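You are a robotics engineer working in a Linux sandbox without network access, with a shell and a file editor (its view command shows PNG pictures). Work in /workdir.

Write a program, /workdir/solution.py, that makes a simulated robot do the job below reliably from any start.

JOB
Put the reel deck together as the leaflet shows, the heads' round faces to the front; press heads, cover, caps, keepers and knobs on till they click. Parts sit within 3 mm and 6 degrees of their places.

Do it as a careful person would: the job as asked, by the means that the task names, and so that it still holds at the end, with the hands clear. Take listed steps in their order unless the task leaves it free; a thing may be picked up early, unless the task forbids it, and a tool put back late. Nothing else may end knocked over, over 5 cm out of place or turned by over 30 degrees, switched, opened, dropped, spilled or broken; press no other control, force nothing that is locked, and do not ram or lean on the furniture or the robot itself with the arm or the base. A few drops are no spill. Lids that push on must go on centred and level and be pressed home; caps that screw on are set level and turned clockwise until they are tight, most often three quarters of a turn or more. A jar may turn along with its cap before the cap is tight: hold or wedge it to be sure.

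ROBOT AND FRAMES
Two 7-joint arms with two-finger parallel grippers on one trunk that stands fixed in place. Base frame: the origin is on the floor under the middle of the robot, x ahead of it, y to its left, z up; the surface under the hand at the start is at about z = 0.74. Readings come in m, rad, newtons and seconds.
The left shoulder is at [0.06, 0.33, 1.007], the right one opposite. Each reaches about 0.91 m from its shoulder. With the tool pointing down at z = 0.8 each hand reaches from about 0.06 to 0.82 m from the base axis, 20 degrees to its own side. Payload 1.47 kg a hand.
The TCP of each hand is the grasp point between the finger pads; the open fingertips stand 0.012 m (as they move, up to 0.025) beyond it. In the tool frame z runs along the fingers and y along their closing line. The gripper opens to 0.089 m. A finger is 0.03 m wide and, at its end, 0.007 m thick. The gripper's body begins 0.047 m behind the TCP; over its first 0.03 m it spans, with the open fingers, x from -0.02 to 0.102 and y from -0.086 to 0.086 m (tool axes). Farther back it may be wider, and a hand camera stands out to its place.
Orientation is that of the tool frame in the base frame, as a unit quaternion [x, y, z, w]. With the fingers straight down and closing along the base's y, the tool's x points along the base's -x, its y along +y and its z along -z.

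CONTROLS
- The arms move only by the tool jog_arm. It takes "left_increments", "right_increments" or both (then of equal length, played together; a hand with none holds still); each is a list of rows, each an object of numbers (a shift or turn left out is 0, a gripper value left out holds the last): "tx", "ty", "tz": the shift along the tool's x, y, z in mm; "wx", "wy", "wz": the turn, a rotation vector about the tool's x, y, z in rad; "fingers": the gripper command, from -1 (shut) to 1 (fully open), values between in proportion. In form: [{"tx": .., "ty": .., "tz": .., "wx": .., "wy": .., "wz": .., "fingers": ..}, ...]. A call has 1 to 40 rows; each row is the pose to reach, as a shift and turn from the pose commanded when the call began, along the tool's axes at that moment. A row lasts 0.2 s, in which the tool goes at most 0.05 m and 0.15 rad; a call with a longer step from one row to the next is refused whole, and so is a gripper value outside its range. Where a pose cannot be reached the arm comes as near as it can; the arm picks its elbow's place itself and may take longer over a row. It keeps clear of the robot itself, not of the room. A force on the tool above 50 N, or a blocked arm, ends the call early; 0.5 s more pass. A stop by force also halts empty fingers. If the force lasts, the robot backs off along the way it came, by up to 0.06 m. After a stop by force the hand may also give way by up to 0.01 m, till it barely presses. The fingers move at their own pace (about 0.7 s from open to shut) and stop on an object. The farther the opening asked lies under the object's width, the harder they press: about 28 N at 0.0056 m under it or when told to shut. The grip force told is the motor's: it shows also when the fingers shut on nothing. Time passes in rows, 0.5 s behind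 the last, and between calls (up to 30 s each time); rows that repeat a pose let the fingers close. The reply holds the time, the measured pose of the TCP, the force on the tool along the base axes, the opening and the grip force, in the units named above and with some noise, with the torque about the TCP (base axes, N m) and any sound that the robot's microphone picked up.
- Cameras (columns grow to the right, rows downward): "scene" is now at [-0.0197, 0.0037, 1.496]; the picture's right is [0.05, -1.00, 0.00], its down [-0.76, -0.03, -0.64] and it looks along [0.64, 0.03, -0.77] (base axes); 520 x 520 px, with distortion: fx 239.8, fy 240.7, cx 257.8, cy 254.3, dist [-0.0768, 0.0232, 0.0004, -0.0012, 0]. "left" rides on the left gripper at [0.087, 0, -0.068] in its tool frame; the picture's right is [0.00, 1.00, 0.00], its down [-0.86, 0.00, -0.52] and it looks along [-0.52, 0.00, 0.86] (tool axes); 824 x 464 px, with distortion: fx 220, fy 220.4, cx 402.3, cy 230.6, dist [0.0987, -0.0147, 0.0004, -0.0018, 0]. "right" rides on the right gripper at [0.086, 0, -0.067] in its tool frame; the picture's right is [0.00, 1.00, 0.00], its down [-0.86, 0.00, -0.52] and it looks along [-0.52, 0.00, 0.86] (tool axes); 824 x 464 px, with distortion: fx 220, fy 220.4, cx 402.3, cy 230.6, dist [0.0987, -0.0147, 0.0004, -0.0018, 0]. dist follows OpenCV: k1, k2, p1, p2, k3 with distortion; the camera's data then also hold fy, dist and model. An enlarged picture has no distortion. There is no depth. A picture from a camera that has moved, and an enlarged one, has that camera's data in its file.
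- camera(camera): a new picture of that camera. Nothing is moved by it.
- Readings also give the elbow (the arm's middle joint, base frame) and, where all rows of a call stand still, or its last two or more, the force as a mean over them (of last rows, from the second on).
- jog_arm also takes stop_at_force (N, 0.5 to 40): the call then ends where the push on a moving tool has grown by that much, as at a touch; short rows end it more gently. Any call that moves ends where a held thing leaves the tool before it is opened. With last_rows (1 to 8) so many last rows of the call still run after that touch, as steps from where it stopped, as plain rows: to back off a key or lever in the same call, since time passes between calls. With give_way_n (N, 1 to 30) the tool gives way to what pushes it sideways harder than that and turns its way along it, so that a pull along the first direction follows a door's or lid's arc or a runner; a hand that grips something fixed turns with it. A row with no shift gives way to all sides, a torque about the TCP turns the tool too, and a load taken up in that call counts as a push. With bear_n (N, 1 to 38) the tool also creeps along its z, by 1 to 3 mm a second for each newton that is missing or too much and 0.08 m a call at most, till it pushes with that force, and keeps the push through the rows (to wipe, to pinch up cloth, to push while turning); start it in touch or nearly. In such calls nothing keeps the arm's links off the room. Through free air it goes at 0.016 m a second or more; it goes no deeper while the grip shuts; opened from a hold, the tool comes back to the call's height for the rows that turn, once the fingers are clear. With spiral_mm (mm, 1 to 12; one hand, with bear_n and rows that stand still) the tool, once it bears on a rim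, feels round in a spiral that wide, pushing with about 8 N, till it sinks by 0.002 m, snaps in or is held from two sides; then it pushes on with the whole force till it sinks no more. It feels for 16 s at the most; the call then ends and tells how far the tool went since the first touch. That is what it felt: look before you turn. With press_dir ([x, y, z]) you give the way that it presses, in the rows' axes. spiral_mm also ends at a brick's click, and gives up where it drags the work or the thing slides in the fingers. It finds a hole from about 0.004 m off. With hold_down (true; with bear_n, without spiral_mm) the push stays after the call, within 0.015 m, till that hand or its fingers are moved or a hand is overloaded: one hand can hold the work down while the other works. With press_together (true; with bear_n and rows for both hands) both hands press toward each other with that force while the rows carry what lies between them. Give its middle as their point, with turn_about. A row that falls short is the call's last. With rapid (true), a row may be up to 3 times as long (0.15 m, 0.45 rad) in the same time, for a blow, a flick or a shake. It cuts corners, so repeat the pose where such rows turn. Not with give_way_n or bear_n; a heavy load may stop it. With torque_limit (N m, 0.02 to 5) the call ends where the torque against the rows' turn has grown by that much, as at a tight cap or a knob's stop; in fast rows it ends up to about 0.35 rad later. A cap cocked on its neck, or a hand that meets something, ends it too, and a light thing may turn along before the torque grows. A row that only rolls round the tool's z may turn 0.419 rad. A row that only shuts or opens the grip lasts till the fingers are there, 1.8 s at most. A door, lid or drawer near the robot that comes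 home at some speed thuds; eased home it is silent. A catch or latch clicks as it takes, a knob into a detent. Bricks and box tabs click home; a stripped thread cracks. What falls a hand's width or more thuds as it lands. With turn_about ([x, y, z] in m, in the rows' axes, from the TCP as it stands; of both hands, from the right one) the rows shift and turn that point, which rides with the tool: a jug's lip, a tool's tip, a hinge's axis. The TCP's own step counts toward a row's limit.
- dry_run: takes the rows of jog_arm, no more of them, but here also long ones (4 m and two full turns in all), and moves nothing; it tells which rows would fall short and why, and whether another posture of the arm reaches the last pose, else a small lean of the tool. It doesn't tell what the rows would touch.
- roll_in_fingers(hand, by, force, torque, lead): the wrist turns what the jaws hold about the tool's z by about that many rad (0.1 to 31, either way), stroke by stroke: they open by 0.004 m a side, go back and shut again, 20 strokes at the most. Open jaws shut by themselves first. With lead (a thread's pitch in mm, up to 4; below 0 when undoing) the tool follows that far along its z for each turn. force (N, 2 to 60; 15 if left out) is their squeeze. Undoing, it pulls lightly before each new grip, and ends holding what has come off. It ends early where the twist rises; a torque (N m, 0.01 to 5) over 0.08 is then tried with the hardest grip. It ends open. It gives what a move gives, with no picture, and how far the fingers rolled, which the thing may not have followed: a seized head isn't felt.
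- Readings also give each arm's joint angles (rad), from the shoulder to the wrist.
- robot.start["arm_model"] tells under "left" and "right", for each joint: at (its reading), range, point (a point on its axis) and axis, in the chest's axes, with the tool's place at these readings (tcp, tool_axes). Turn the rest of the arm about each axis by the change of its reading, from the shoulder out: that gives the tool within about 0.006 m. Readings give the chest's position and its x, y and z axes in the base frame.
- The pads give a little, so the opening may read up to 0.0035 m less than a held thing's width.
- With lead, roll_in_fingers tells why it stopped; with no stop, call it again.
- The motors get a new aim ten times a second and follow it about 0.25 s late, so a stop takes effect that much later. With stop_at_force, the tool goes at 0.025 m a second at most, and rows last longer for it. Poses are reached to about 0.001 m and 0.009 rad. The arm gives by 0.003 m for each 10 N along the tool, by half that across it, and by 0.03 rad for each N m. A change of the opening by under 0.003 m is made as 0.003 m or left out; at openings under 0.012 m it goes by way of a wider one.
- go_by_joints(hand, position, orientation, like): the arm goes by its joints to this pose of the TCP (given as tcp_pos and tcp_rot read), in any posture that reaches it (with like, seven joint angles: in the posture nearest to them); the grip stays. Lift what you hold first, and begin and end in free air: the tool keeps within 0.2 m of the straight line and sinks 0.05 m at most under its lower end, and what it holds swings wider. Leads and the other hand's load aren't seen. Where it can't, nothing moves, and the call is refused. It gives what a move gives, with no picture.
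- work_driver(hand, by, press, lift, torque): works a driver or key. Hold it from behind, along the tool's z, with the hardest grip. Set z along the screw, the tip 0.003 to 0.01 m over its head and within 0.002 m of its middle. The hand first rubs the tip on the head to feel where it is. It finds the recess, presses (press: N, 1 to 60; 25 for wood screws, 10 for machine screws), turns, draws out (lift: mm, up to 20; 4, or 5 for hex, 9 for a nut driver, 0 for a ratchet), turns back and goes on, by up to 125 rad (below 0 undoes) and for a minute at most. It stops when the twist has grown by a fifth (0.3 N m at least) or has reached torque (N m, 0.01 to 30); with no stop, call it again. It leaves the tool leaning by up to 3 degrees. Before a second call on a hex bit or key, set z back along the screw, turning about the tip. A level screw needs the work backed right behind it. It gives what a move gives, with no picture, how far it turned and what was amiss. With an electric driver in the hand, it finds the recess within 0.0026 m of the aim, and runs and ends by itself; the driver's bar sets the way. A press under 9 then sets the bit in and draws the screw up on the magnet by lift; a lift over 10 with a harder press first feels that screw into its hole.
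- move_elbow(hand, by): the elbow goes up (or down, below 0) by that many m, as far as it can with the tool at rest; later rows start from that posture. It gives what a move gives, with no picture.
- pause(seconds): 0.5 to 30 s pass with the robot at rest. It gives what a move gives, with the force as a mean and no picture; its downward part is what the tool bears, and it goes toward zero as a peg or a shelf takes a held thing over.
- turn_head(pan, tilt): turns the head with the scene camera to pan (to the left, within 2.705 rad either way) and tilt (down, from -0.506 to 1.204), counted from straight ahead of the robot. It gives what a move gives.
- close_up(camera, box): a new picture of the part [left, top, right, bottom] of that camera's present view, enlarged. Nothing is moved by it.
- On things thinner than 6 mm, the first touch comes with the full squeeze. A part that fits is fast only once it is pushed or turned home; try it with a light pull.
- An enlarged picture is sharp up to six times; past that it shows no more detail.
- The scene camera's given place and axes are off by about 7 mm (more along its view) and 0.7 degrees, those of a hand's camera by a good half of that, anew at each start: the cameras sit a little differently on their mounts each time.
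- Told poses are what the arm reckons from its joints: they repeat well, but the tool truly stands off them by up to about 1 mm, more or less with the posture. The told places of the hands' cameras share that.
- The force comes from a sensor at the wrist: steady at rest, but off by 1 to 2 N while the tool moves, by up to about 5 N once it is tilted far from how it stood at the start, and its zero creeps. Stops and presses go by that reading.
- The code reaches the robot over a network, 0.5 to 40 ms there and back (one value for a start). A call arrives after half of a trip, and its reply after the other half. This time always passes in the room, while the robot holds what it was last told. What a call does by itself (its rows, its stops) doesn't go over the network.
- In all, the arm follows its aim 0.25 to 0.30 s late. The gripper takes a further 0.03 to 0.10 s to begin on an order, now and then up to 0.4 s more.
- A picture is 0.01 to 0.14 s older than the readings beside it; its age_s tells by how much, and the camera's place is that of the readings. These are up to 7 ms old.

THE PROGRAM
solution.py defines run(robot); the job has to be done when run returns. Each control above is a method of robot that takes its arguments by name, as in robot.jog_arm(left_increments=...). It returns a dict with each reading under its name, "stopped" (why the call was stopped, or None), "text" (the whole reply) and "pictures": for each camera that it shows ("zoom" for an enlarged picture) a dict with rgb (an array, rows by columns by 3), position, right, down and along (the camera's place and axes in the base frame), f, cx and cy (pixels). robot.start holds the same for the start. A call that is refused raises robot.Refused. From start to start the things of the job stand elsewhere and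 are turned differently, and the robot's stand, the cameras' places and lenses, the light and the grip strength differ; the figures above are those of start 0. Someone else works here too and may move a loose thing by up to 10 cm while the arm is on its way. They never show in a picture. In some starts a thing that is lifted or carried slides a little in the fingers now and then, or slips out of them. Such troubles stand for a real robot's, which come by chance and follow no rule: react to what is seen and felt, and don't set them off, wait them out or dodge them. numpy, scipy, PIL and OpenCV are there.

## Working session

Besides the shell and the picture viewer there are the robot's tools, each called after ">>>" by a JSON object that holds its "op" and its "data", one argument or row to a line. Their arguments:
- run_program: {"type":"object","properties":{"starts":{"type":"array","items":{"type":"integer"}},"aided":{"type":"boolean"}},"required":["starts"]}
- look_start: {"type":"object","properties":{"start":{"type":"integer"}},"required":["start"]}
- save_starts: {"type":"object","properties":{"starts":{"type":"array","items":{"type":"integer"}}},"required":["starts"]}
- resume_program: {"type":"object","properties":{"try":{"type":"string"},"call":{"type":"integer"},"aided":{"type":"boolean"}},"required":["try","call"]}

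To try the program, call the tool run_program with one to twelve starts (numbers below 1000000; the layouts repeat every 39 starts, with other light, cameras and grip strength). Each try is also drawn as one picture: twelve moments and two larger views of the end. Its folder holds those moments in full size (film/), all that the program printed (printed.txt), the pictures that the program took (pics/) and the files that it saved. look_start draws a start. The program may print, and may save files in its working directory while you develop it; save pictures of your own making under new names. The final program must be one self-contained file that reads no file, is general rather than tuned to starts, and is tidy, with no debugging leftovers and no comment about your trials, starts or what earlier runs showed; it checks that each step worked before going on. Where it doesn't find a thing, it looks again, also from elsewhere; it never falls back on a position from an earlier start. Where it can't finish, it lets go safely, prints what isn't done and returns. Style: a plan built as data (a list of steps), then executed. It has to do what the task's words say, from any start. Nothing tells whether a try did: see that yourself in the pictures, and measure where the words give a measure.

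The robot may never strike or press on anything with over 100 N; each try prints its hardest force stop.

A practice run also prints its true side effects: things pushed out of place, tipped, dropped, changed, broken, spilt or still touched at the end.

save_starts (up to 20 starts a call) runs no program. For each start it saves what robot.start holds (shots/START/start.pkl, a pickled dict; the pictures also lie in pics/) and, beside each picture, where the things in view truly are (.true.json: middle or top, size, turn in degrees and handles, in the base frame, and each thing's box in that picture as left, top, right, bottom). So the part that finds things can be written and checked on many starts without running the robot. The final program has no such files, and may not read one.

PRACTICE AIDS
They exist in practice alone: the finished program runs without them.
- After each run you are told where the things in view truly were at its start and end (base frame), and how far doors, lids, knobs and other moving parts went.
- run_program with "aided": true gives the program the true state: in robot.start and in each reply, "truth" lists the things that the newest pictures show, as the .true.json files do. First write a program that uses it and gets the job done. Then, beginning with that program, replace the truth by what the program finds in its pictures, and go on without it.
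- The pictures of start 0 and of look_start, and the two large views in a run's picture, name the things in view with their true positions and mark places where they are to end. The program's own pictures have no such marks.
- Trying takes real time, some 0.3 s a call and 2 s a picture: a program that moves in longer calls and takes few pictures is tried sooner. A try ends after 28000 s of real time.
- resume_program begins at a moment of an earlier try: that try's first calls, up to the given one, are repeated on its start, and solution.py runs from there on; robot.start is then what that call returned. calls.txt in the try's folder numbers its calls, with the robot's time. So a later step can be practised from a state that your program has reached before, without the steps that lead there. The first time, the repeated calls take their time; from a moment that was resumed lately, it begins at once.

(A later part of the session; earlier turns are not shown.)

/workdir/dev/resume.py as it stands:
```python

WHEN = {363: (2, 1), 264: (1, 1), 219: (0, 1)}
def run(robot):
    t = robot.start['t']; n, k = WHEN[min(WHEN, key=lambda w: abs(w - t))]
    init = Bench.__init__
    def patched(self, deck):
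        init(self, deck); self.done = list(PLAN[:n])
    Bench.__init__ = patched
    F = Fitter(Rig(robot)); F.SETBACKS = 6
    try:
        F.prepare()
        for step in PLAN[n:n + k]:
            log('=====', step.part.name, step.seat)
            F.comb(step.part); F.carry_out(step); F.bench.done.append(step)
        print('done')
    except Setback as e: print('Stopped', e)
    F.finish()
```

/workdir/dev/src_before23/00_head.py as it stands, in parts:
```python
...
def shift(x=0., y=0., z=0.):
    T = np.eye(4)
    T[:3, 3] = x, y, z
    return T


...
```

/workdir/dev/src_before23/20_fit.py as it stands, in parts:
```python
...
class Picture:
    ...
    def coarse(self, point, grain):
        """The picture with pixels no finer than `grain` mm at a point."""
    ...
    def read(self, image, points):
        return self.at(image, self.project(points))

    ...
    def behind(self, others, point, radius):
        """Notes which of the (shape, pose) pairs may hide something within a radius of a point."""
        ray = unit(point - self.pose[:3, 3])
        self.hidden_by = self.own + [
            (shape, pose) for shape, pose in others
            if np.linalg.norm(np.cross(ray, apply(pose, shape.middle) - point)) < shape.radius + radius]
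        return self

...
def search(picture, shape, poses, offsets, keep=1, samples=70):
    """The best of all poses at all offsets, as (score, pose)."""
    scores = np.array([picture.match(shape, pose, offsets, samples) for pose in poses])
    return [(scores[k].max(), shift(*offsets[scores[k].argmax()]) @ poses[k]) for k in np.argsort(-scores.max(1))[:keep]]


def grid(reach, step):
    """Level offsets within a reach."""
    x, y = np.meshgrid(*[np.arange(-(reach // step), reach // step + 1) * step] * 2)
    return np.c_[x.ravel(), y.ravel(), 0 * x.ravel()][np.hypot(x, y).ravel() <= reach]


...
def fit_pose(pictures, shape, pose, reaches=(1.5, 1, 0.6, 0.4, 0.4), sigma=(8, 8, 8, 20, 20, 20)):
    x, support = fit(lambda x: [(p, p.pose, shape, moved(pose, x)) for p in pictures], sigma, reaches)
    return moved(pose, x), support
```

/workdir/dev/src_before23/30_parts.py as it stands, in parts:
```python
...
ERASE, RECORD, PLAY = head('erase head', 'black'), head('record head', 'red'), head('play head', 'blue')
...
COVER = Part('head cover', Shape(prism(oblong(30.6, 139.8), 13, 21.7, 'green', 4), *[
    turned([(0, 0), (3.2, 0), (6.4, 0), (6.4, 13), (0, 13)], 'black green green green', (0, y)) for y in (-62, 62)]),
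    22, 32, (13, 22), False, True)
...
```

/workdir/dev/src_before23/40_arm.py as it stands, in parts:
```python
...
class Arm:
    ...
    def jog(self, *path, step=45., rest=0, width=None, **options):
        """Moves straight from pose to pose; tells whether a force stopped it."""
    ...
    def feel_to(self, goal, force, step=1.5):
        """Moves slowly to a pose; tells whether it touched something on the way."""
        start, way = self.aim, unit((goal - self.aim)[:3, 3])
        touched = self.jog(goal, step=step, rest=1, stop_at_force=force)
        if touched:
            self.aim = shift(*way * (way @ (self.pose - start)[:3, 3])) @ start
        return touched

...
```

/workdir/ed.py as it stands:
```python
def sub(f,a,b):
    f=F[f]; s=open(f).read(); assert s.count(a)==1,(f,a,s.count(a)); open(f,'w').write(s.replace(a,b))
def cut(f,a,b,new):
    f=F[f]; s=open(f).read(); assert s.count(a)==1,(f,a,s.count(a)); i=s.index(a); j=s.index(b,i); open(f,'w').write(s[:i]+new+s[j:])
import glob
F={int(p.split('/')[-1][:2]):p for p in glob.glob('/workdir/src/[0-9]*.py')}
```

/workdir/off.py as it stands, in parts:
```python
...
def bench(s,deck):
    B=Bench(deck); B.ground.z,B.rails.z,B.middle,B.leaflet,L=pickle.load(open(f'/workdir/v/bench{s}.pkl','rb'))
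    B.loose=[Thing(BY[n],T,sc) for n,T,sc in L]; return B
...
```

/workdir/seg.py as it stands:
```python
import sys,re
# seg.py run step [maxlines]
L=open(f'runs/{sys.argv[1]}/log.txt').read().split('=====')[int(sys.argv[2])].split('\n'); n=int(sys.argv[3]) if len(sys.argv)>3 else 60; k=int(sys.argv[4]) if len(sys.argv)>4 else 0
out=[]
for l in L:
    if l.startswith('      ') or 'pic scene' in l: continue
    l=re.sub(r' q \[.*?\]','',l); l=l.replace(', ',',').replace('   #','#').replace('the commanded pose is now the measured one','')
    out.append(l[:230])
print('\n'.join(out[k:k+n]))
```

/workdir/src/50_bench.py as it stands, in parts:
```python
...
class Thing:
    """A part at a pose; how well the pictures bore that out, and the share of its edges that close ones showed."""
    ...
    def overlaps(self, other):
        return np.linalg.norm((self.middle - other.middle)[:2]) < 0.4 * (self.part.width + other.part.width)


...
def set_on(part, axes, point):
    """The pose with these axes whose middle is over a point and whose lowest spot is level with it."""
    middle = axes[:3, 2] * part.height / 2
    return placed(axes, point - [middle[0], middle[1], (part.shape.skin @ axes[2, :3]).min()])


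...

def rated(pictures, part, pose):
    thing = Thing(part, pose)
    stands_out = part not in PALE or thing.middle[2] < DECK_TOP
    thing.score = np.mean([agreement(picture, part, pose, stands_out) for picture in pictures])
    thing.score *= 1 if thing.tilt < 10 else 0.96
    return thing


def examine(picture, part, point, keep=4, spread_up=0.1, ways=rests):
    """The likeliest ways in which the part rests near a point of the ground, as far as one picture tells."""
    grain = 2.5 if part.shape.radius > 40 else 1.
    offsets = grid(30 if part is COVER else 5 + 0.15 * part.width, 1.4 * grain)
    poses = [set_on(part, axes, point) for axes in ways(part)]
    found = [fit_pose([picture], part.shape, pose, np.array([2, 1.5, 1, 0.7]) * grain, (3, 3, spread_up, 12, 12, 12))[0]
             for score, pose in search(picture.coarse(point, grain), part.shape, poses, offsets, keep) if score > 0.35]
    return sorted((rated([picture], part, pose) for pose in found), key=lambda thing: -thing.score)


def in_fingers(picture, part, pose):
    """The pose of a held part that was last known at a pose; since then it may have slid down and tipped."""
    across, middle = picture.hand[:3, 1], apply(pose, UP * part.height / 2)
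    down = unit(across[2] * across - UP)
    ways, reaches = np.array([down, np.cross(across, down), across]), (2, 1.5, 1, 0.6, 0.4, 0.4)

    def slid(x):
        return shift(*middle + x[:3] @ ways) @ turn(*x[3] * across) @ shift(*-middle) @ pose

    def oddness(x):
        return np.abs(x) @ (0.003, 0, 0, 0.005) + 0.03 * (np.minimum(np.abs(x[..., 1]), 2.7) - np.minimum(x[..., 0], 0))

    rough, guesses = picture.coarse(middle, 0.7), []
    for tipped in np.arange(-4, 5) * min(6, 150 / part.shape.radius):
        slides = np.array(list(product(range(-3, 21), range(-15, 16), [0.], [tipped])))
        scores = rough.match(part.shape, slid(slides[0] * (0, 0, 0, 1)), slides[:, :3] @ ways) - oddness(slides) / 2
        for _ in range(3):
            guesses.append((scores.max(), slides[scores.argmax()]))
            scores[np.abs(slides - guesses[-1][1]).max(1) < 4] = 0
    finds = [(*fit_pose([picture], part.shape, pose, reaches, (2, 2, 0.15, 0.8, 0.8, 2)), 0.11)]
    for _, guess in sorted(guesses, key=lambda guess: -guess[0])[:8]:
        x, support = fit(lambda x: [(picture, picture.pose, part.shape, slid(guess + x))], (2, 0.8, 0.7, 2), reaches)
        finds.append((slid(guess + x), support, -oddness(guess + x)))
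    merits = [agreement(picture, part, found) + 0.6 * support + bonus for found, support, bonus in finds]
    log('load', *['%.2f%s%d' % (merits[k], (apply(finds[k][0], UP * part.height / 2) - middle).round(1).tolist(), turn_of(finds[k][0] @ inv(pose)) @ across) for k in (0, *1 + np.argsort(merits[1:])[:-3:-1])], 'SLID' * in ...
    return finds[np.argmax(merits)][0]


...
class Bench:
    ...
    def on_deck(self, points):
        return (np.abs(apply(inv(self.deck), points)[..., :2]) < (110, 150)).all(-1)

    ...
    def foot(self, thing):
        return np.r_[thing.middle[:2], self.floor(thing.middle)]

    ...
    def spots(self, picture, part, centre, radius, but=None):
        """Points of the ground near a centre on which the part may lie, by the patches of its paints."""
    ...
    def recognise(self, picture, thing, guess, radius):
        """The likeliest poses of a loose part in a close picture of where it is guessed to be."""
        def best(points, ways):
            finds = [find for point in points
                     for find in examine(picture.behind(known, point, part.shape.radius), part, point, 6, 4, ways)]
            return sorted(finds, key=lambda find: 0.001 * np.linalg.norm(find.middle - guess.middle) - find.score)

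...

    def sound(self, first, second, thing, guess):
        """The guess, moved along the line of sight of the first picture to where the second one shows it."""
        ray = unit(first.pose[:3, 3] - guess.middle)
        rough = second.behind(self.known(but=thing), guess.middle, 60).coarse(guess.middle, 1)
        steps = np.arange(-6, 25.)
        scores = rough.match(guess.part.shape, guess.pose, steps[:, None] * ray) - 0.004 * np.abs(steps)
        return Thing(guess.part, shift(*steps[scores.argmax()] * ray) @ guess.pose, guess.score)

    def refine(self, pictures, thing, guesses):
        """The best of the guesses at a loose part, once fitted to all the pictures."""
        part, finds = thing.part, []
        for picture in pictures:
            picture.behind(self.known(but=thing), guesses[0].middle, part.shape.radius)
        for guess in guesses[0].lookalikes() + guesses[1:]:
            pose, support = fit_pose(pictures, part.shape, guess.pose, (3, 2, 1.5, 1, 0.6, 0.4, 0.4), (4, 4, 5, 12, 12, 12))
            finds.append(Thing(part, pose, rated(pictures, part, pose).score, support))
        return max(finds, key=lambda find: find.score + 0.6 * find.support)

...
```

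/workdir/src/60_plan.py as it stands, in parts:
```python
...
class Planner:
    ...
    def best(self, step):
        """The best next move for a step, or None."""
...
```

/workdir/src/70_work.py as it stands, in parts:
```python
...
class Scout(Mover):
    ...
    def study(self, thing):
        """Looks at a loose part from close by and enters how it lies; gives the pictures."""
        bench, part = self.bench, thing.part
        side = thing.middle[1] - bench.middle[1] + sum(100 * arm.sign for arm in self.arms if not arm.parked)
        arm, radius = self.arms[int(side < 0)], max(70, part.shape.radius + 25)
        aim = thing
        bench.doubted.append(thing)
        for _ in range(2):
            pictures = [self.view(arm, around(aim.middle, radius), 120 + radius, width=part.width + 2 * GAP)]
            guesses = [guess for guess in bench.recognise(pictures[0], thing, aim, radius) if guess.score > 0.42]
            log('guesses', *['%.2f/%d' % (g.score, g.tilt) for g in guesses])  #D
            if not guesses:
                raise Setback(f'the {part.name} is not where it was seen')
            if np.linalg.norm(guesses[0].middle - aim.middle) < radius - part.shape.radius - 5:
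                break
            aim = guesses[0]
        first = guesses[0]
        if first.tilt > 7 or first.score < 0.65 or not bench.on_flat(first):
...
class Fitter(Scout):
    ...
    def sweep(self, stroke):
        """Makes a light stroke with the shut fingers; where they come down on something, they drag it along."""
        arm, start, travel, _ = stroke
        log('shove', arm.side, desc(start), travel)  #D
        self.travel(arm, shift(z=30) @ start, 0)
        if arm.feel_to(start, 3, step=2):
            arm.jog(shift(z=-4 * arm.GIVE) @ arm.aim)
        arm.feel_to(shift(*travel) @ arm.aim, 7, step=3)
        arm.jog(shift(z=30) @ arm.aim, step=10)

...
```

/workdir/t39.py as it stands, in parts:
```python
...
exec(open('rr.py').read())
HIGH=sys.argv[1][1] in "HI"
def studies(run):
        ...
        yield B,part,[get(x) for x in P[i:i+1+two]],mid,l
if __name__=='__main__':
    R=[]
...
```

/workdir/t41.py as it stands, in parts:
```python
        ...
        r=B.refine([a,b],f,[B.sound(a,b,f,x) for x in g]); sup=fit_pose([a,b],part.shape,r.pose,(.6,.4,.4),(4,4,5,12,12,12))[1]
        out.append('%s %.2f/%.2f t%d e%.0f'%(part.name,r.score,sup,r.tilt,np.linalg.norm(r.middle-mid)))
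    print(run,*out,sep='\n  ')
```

>>> {"op": "resume_program", "data": {
  "try": "022_start62",
  "call": 130,
  "aided": true
}}

```text
start 62: the program ran to its end; ended at 1002 s after 296 calls; force stops 0; side effects: none; picture: runs/024_start62/film.png
truly, at the start (base frame, m): reel deck middle [0.652, -0.098, 0.792], turned 101.0 degrees; reel platter middle [0.818, 0.21, 0.746], turned -111.0 degrees; full reel middle [0.7, 0.265, 0.76], turned -90.0 degrees; guide roller middle [0.644, 0.137, 0.756], turned -18.0 degrees; reel platter middle [0.735, -0.33, 0.755], turned -90.0 degrees; empty reel middle [0.7, -0.465, 0.76], turned -90.0 degrees; guide roller middle [0.57, 0.141, 0.756], turned 85.0 degrees; pinch roller middle [0.53, 0.127, 0.756], turned -4.0 degrees; reel keeper middle [0.543, 0.321, 0.758], turned -106.0 degrees; black knob middle [0.599, 0.318, 0.758], turned 37.0 degrees; reel keeper middle [0.513, -0.325, 0.758], turned -85.0 degrees; black knob middle [0.495, 0.336, 0.758], turned 31.0 degrees; roller cap middle [0.545, 0.264, 0.755], turned 121.0 degrees; roller cap middle [0.644, 0.098, 0.755], turned -40.0 degrees; roller cap middle [0.659, 0.178, 0.755], turned 176.0 degrees; erase head middle [0.58, -0.47, 0.758], turned 55.0 degrees
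truly, at the end (base frame, m): reel deck middle [0.652, -0.098, 0.792], turned 101.0 degrees; reel platter middle [0.818, 0.21, 0.746], turned -111.0 degrees; full reel middle [0.7, 0.265, 0.76], turned -90.0 degrees; guide roller middle [0.644, 0.137, 0.756], turned -18.0 degrees; reel platter middle [0.735, -0.33, 0.755], turned -90.0 degrees; empty reel middle [0.7, -0.465, 0.76], turned -90.0 degrees; guide roller middle [0.57, 0.141, 0.756], turned 85.0 degrees; pinch roller middle [0.53, 0.127, 0.756], turned -4.0 degrees; reel keeper middle [0.543, 0.321, 0.758], turned -106.0 degrees; black knob middle [0.599, 0.318, 0.758], turned 37.0 degrees; reel keeper middle [0.513, -0.325, 0.758], turned -85.0 degrees; black knob middle [0.495, 0.336, 0.758], turned 31.0 degrees; roller cap middle [0.545, 0.264, 0.755], turned 121.0 degrees; erase head middle [0.716, -0.123, 0.81], turned 100.0 degrees; record head middle [0.709, -0.087, 0.81], turned 100.0 degrees; play head middle [0.58, -0.385, 0.765], turned -89.0 degrees
done
```

>>> {"op": "resume_program", "data": {
  "try": "022_start59",
  "call": 109,
  "aided": true
}}

```text
start 59: the program ran to its end; ended at 528 s after 138 calls; force stops 0; side effects: none; picture: runs/025_start59/film.png
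truly, at the start (base frame, m): reel deck middle [0.655, -0.004, 0.792], turned -87.0 degrees; reel platter middle [0.749, 0.224, 0.755], turned 15.0 degrees; full reel middle [0.691, 0.365, 0.76], turned -90.0 degrees; guide roller middle [0.6, 0.376, 0.756], turned 14.0 degrees; reel platter middle [0.735, -0.23, 0.755], turned -90.0 degrees; empty reel middle [0.7, -0.365, 0.76], turned -90.0 degrees; guide roller middle [0.596, 0.311, 0.756], turned -41.0 degrees; pinch roller middle [0.492, 0.197, 0.756], turned -8.0 degrees; reel keeper middle [0.644, 0.261, 0.758], turned 130.0 degrees; black knob middle [0.502, 0.341, 0.758], turned -31.0 degrees; reel keeper middle [0.64, -0.458, 0.753], turned -96.0 degrees; black knob middle [0.557, 0.39, 0.758], turned 73.0 degrees; roller cap middle [0.525, 0.277, 0.755], turned -107.0 degrees; roller cap middle [0.569, 0.445, 0.755], turned -123.0 degrees; roller cap middle [0.668, 0.48, 0.746], turned -100.0 degrees; erase head middle [0.595, -0.37, 0.758], turned 141.0 degrees
truly, at the end (base frame, m): reel deck middle [0.655, -0.004, 0.792], turned -87.0 degrees; reel platter middle [0.749, 0.224, 0.755], turned 15.0 degrees; full reel middle [0.691, 0.365, 0.76], turned -90.0 degrees; guide roller middle [0.6, 0.376, 0.756], turned 14.0 degrees; reel platter middle [0.735, -0.23, 0.755], turned -90.0 degrees; empty reel middle [0.7, -0.365, 0.76], turned -90.0 degrees; guide roller middle [0.596, 0.311, 0.756], turned -41.0 degrees; pinch roller middle [0.492, 0.197, 0.756], turned -8.0 degrees; reel keeper middle [0.644, 0.261, 0.758], turned 130.0 degrees; black knob middle [0.502, 0.341, 0.758], turned -31.0 degrees; reel keeper middle [0.64, -0.458, 0.753], turned -96.0 degrees; black knob middle [0.557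, 0.39, 0.758], turned 73.0 degrees; erase head middle [0.596, 0.029, 0.81], turned -88.0 degrees; record head middle [0.58, -0.225, 0.765], turned -90.0 degrees; play head middle [0.58, -0.285, 0.765], turned -90.0 degrees; head cover middle [0.487, -0.271, 0.756], turned 44.0 degrees
done
```

```bash
cd /workdir; python dig.py runs/023_start40 runs/024_start62 runs/025_start59 | cut -c1-600; python seg.py 023_start40 1 400 | grep -A7 "^shove" | cut -c1-150 | head -24;  python seg.py 024_start62 1 400 | grep -v "^#" | cut -c1-150 | head -40
```

```text
## runs/023_start40
 S
play head: C0.56 SHOVE !!there is no way to take the play head to its pla!! S SHOVE !!there is no way to take the play head to its pla!! S SHOVE !!there is no way to take the play head to its pla!! S SHOVE !!there is no way to take the play head to its pla!! S SHOVE !!there is no way to take the play head to its pla!! S SHOVE !!there is no way to take the play head to its pla!!
## runs/024_start62
 S
record he: C0.47 C !!no record head is to be seen!! S C0.49 C0.39 !!no record head is to be seen!! S C0.41 Pr[t-5>t50]stop Pr[t0>t0] L.02/.70 f9.0 <snap> SP[1.8,0.3,0.5]
## runs/025_start59
 S
erase hea: C0.66 Pr[t-7>t20]stop Pl[t0>t0] L.02/.65 f7.0 <snap> SP[-0.5,0.0,0.4]
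shove right (530,8,835 y180 t-20) [45.11,16.42,0.0]
#89 591.1 jog r  [527.7,-3.5,904.3] F [0.9,-0.1,0.4] w0.0 
#90 593.4 go_ r  [531.6,8.7,897.4] F [0.1,-0.7,0.2] w0.0 
#91 594.3 jog r  [531.2,8.0,865.5] F [0.1,-0.2,0.6] w0.0 
#92 597.8 jog r stop_a=3 [531.3,8.2,842.0] F [-0.1,-0.4,1.4] w0.0 stopped in row 15 (right hand): the force on the tool changed by as much as was aske
#93 598.5 jog r  [531.5,8.5,841.9] F [-0.3,-0.8,3.6] w0.0 
#94 599.4 jog r stop_a=7 [532.7,9.6,841.6] F [0.1,-0.3,3.1] w0.0 stopped in row 2 (right hand): the force on the tool changed by as much as was asked;
#95 600.5 jog r  [532.1,8.8,868.6] F [0.2,-0.3,0.5] w0.0 
--
shove left (524,7,832 y180 t0) [48.0,0.0,0.0]
#115 674.3 go_ r  [299.4,-550.0,1050.2] F [0.9,0.1,0.4] w26.0 
#116 675.9 jog l  [299.9,549.9,1049.9] F [-0.3,0.1,0.0] w0.0 
#117 678.6 go_ l  [524.1,7.9,877.0] F [0.0,0.2,0.0] w0.0 
#118 679.5 jog l  [524.9,8.3,862.3] F [0.0,-0.4,0.2] w0.0 
#119 682.9 jog l stop_a=3 [524.5,7.8,839.2] F [0.0,-0.2,0.2] w0.0 stopped in row 14 (left hand): the force on the tool changed by as much as was asked
#120 683.6 jog l  [524.8,7.8,839.2] F [-1.1,0.9,3.2] w0.0 
#121 684.7 jog l stop_a=7 [527.5,8.0,839.3] F [-0.5,1.1,3.0] w0.0 stopped in row 3 (left hand): the force on the tool changed by as much as was asked;
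--
shove left (526,7,832 y180 t0) [48.0,0.0,0.0]
#142 757.5 go_ r  [299.0,-550.1,1049.8] F [0.7,-0.2,0.4] w26.0 
#143 758.5 jog l  [299.7,550.0,1049.9] F [0.3,-0.2,0.0] w0.0 
#144 761.3 go_ l  [526.2,7.2,892.1] F [-0.2,-0.2,0.2] w0.0 
#145 762.3 jog l  [526.6,7.8,862.3] F [0.0,-0.1,0.1] w0.0 
#146 765.5 jog l stop_a=3 [526.5,7.5,839.6] F [-0.2,-0.3,0.7] w0.0 stopped in row 14 (left hand): the force on the tool changed by as much as was aske
 record head (-57,0,0.7)
comb 0.47 t0 [ 628. -281.  754.] 0.45 t94 [733. -81. 804.]
guesses 0.51/0 0.51/0 0.50/15 0.47/15 0.46/0 0.46/1 0.46/1 0.46/0 0.44/31
study 0.52 4.18 [630.33,-282.42,751.12] [2.75,-1.53,-2.87] sup 0.26 clash False TRUE[-5.3,10.4,0.9] t55
guesses 0.59/86 0.53/86 0.52/90 0.52/89 0.51/79 0.51/85 0.51/78 0.49/77 0.48/77 0.46/93
study 0.45 87.94 [736.67,-82.61,799.38] [3.7,-1.23,-4.53] sup 0.26 clash False 
comb
rss 377
SETBACK no record head is to be seen
survey [652.22,-99.12,795.0,0.0,-0.0,-169.64] 
comb 0.49 t3 [ 627. -282.  754.] 0.43 t93 [733. -81. 804.]
guesses 0.50/2 0.50/16 0.49/0 0.49/45 0.48/0 0.44/0 0.43/14 0.43/0 0.43/0
study 0.53 4.85 [630.32,-282.41,751.45] [2.84,-0.54,-2.53] sup 0.28 clash False TRUE[-5.3,10.4,0.5] t55
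guesses 0.58/86 0.56/90 0.55/86 0.53/89 0.52/77 0.51/85 0.51/89 0.50/78 0.49/78 0.48/78
study 0.46 87.04 [736.45,-83.34,799.92] [3.57,-2.17,-4.19] sup 0.26 clash False 
comb 0.39 t174 [ 823. -134.  754.]
guesses
SETBACK no record head is to be seen
survey [652.22,-99.12,795.0,0.0,-0.0,-169.64] 
comb 0.41 t0 [ 629. -282.  754.] 0.40 t92 [733. -80. 803.]
guesses 0.51/1 0.49/15 0.48/15 0.46/0 0.45/43 0.45/1 0.44/15 0.44/0 0.43/1 0.43/0
study 0.58 53.14 [624.15,-273.92,752.17] [-4.48,8.43,-1.83] sup 0.60 clash False TRUE[0.9,1.9,-0.2] t55
guesses 0.49/44 0.46/30 0.46/29 0.45/0 0.44/56
study 0.55 55.73 [624.29,-274.0,752.8] [0.14,-0.08,-0.28] sup 0.53 clash False TRUE[0.7,2.0,-0.8] t55
plan right (632,-285,779 y-58 t-5) -> (634,-358,789 y29 t50) hold [0.0,14.0,40.19] lift 0.00 False
hover 0.83 55.67 [0.02,-0.02,0.06] [-0.02,-0.08,0.25]
at grasp [0.09,-0.13,0.24]
carry 16 [853.0,853.0,849.0,826.0,826.0,826.0,826.0,826.0,826.0,826.0,825.0,825.0,824.0,824.0,823.0,822.0] 0.93
set down [0.13,-0.03,1.31]
guesses 0.86/0 0.85/1 0.76/1 0.71/1 0.65/1 0.65/1
study 0.86 1.69 [645.83,-350.17,761.99] [-0.76,0.8,-2.32] sup 0.66 clash False TRUE[0.2,2.2,1.0] t0
plan right (645,-350,784 y32 t0) -> (708,-88,831 y100 t0) hold [0.0,-0.0,35.49] lift 0.00 True
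hover 0.64 0.58 [-0.31,-0.09,0.53] [-0.0,0.0,0.4]
at grasp [0.18,0.26,-0.42]
carry 15 [816.0,816.0,816.0,837.0,849.0,849.0,849.0,849.0,849.0,860.0,877.0,878.0,878.0,878.0,878.0] 0.26
load 1.02[1.1,0.7,-0.0]0 0.75[0.3,-0.1,-0.9]0 0.59[0.9,-3.7,-5.5]0 
held [-0.24,-0.0,35.17,127.19,-127.15,0.07] TRUE[0.2,0.6,-0.7] t0
edges 277
seat [-0.02,0.13,0.0] [-0.06,0.33,0.3,0.01,0.1,0.05] 0.70
foot [-0.1,0.18,9.04]
```

```bash
cd /workdir && python - <<'E'
exec(open('ed.py').read())
cut(50,"def examine(","def in_fingers",'''def examine(picture, part, point, keep=4, spread_up=0.1, ways=rests):
    """The likeliest ways in which the part rests near a point of the ground, as far as one picture tells."""
    grain = 2.5 if part.shape.radius > 40 else 1.
    offsets = grid(30 if part is COVER else (5 if ways is rests else 10) + 0.15 * part.width, 1.4 * grain)
    poses = [set_on(part, axes, point) for axes in ways(part)]
    found = [fit_pose([picture], part.shape, pose, np.array([2, 1.5, 1, 0.7]) * grain, (3, 3, spread_up, 12, 12, 12))
             for score, pose in search(picture.coarse(point, grain), part.shape, poses, offsets, keep) if score > 0.35]
    return sorted((rated([picture], part, *find) for find in found), key=lambda thing: -thing.score)


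''')
sub(50,'''def rated(pictures, part, pose):
    thing = Thing(part, pose)''','''def rated(pictures, part, pose, support=0.):
    thing = Thing(part, pose, support=support)''')
sub(50,"finds.append(Thing(part, pose, rated(pictures, part, pose).score, support))","finds.append(rated(pictures, part, pose, support))")
cut(50,"        def best(points, ways):","    def sound(",'''        def best(points, ways, keep):
            finds = [find for point in points
                     for find in examine(picture.behind(known, point, part.shape.radius), part, point, keep, 4, ways)]
            return sorted(finds, key=lambda find: 0.001 * np.linalg.norm(find.middle - guess.middle) - find.score)

        part, known = thing.part, self.known(but=thing)
        finds = best([self.foot(guess), *self.spots(picture, part, guess.middle, radius, thing)[:3]], rests, 6)
        finds = [find for find in finds if find.overlaps(finds[0])][:6]
        if not finds or finds[0].score < 0.75:
            propped = best([self.foot(find) for find in [guess] + finds[:1]], props, 14)
            finds += sorted(propped, key=lambda find: -find.merit)[:5]
        return sorted(finds, key=lambda find: -find.score)

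''')
sub(70,"arm.jog(shift(z=-4 * arm.GIVE) @ arm.aim)\n        arm.feel_to(shift(*travel) @ arm.aim, 7, step=3)","arm.jog(shift(z=-2.5 * arm.GIVE) @ arm.aim)\n        arm.feel_to(shift(*travel) @ arm.aim, 14 if self.bench.on_deck(start[:3, 3]) else 7, step=2)")
sub(70,"if guess.score > 0.42]","if guess.score > 0.38]")
E
cat > t44.py <<'E'
exec(open('t39.py').read().split("if __name__")[0].replace('>=2:','>=9:').replace('HIGH=sys.argv[1][1] in "HI"','HIGH=False'))
for run in sys.argv[1:]:
    for B,part,pics,mid,l in studies(run):
        if part is not RECORD or mid[1]>-200: continue
        f=Thing(part,shift(628,-282,740)); B.loose=[f]; t0=time.time(); out=[]
        for k in range(len(pics)):
            g=[x for x in B.recognise(pics[k],f,f,70) if x.score>.38]; r=B.refine(pics,f,g); out.append('%.2f/%.2f t%d'%(r.score,r.support,r.tilt))
        print(run,l[:16],out,'%.0fs'%(time.time()-t0))
E
export OMP_NUM_THREADS=1 OPENBLAS_NUM_THREADS=1; python t44.py 022_start62 & python t44.py 024_start62; wait
```

```text
022_start62 study 0.55 53.18 ['0.55/0.57 t53', '0.43/0.22 t3'] 21s
022_start62 study 0.40 32.75 ['0.44/0.54 t54', '0.40/0.22 t31'] 22s
```

```bash
cd /workdir; ls; cat build.sh; wc -l src/*; ls runs | tail -20
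```

```text
__pycache__
ba.py
build.sh
cal0.pkl
cal1.pkl
cal10.pkl
cal2.pkl
cal3.pkl
dev
dig.py
e19.py
e19b.py
e20.py
e21.py
e22.py
e23.py
e24.py
e25.py
e26.py
e27.py
ed.py
hA.pkl
hB.pkl
log.txt
m1.py
m2.py
m3.py
m4.py
m5.py
mc1.pkl
mc2.pkl
mont.py
o1.txt
o2.txt
od.py
off.py
pics
pp.py
rr.py
runs
sA.pkl
sB.pkl
sC.pkl
sH.pkl
sI.pkl
seg.py
shots
solution.py
sp.py
sp2.py
sp3.py
src
st.py
start0
t1.py
t10.py
t11.py
t12.py
t13.py
t14.py
t15.py
t16.py
t17.py
t18.py
t19.py
t2.py
t20.py
t21.py
t22.py
t23.py
t24.py
t25.py
t26.py
t27.py
t28.py
t29.py
t3.py
t30.py
t31.py
t32.py
t33.py
t34.py
t35.py
t36.py
t37.py
t38.py
t39.py
t4.py
t40.py
t41.py
t42.py
t43.py
t44.py
t5.py
t6.py
t7.py
t8.py
t9.py
v
#!/bin/bash
cd /workdir
if [ "$1" = final ]; then cat src/[0-9]*.py | grep -v '#D$' > solution.py; else cat src/[0-9]*.py dev/dbg.py ${1:+dev/$1.py} > solution.py; fi
python -c "import ast;ast.parse(open('solution.py').read())" && wc -l solution.py
    89 src/00_head.py
   108 src/10_shapes.py
   196 src/20_fit.py
    91 src/30_parts.py
   265 src/40_arm.py
   472 src/50_bench.py
   256 src/60_plan.py
   568 src/70_work.py
  2045 total
018_start2
018_start23
019_start1
019_start13
019_start15
019_start20
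020_start40
020_start46
020_start53
021_start41
021_start48
021_start53
021_start62
022_start40
022_start43
022_start59
022_start62
023_start40
024_start62
025_start59
```

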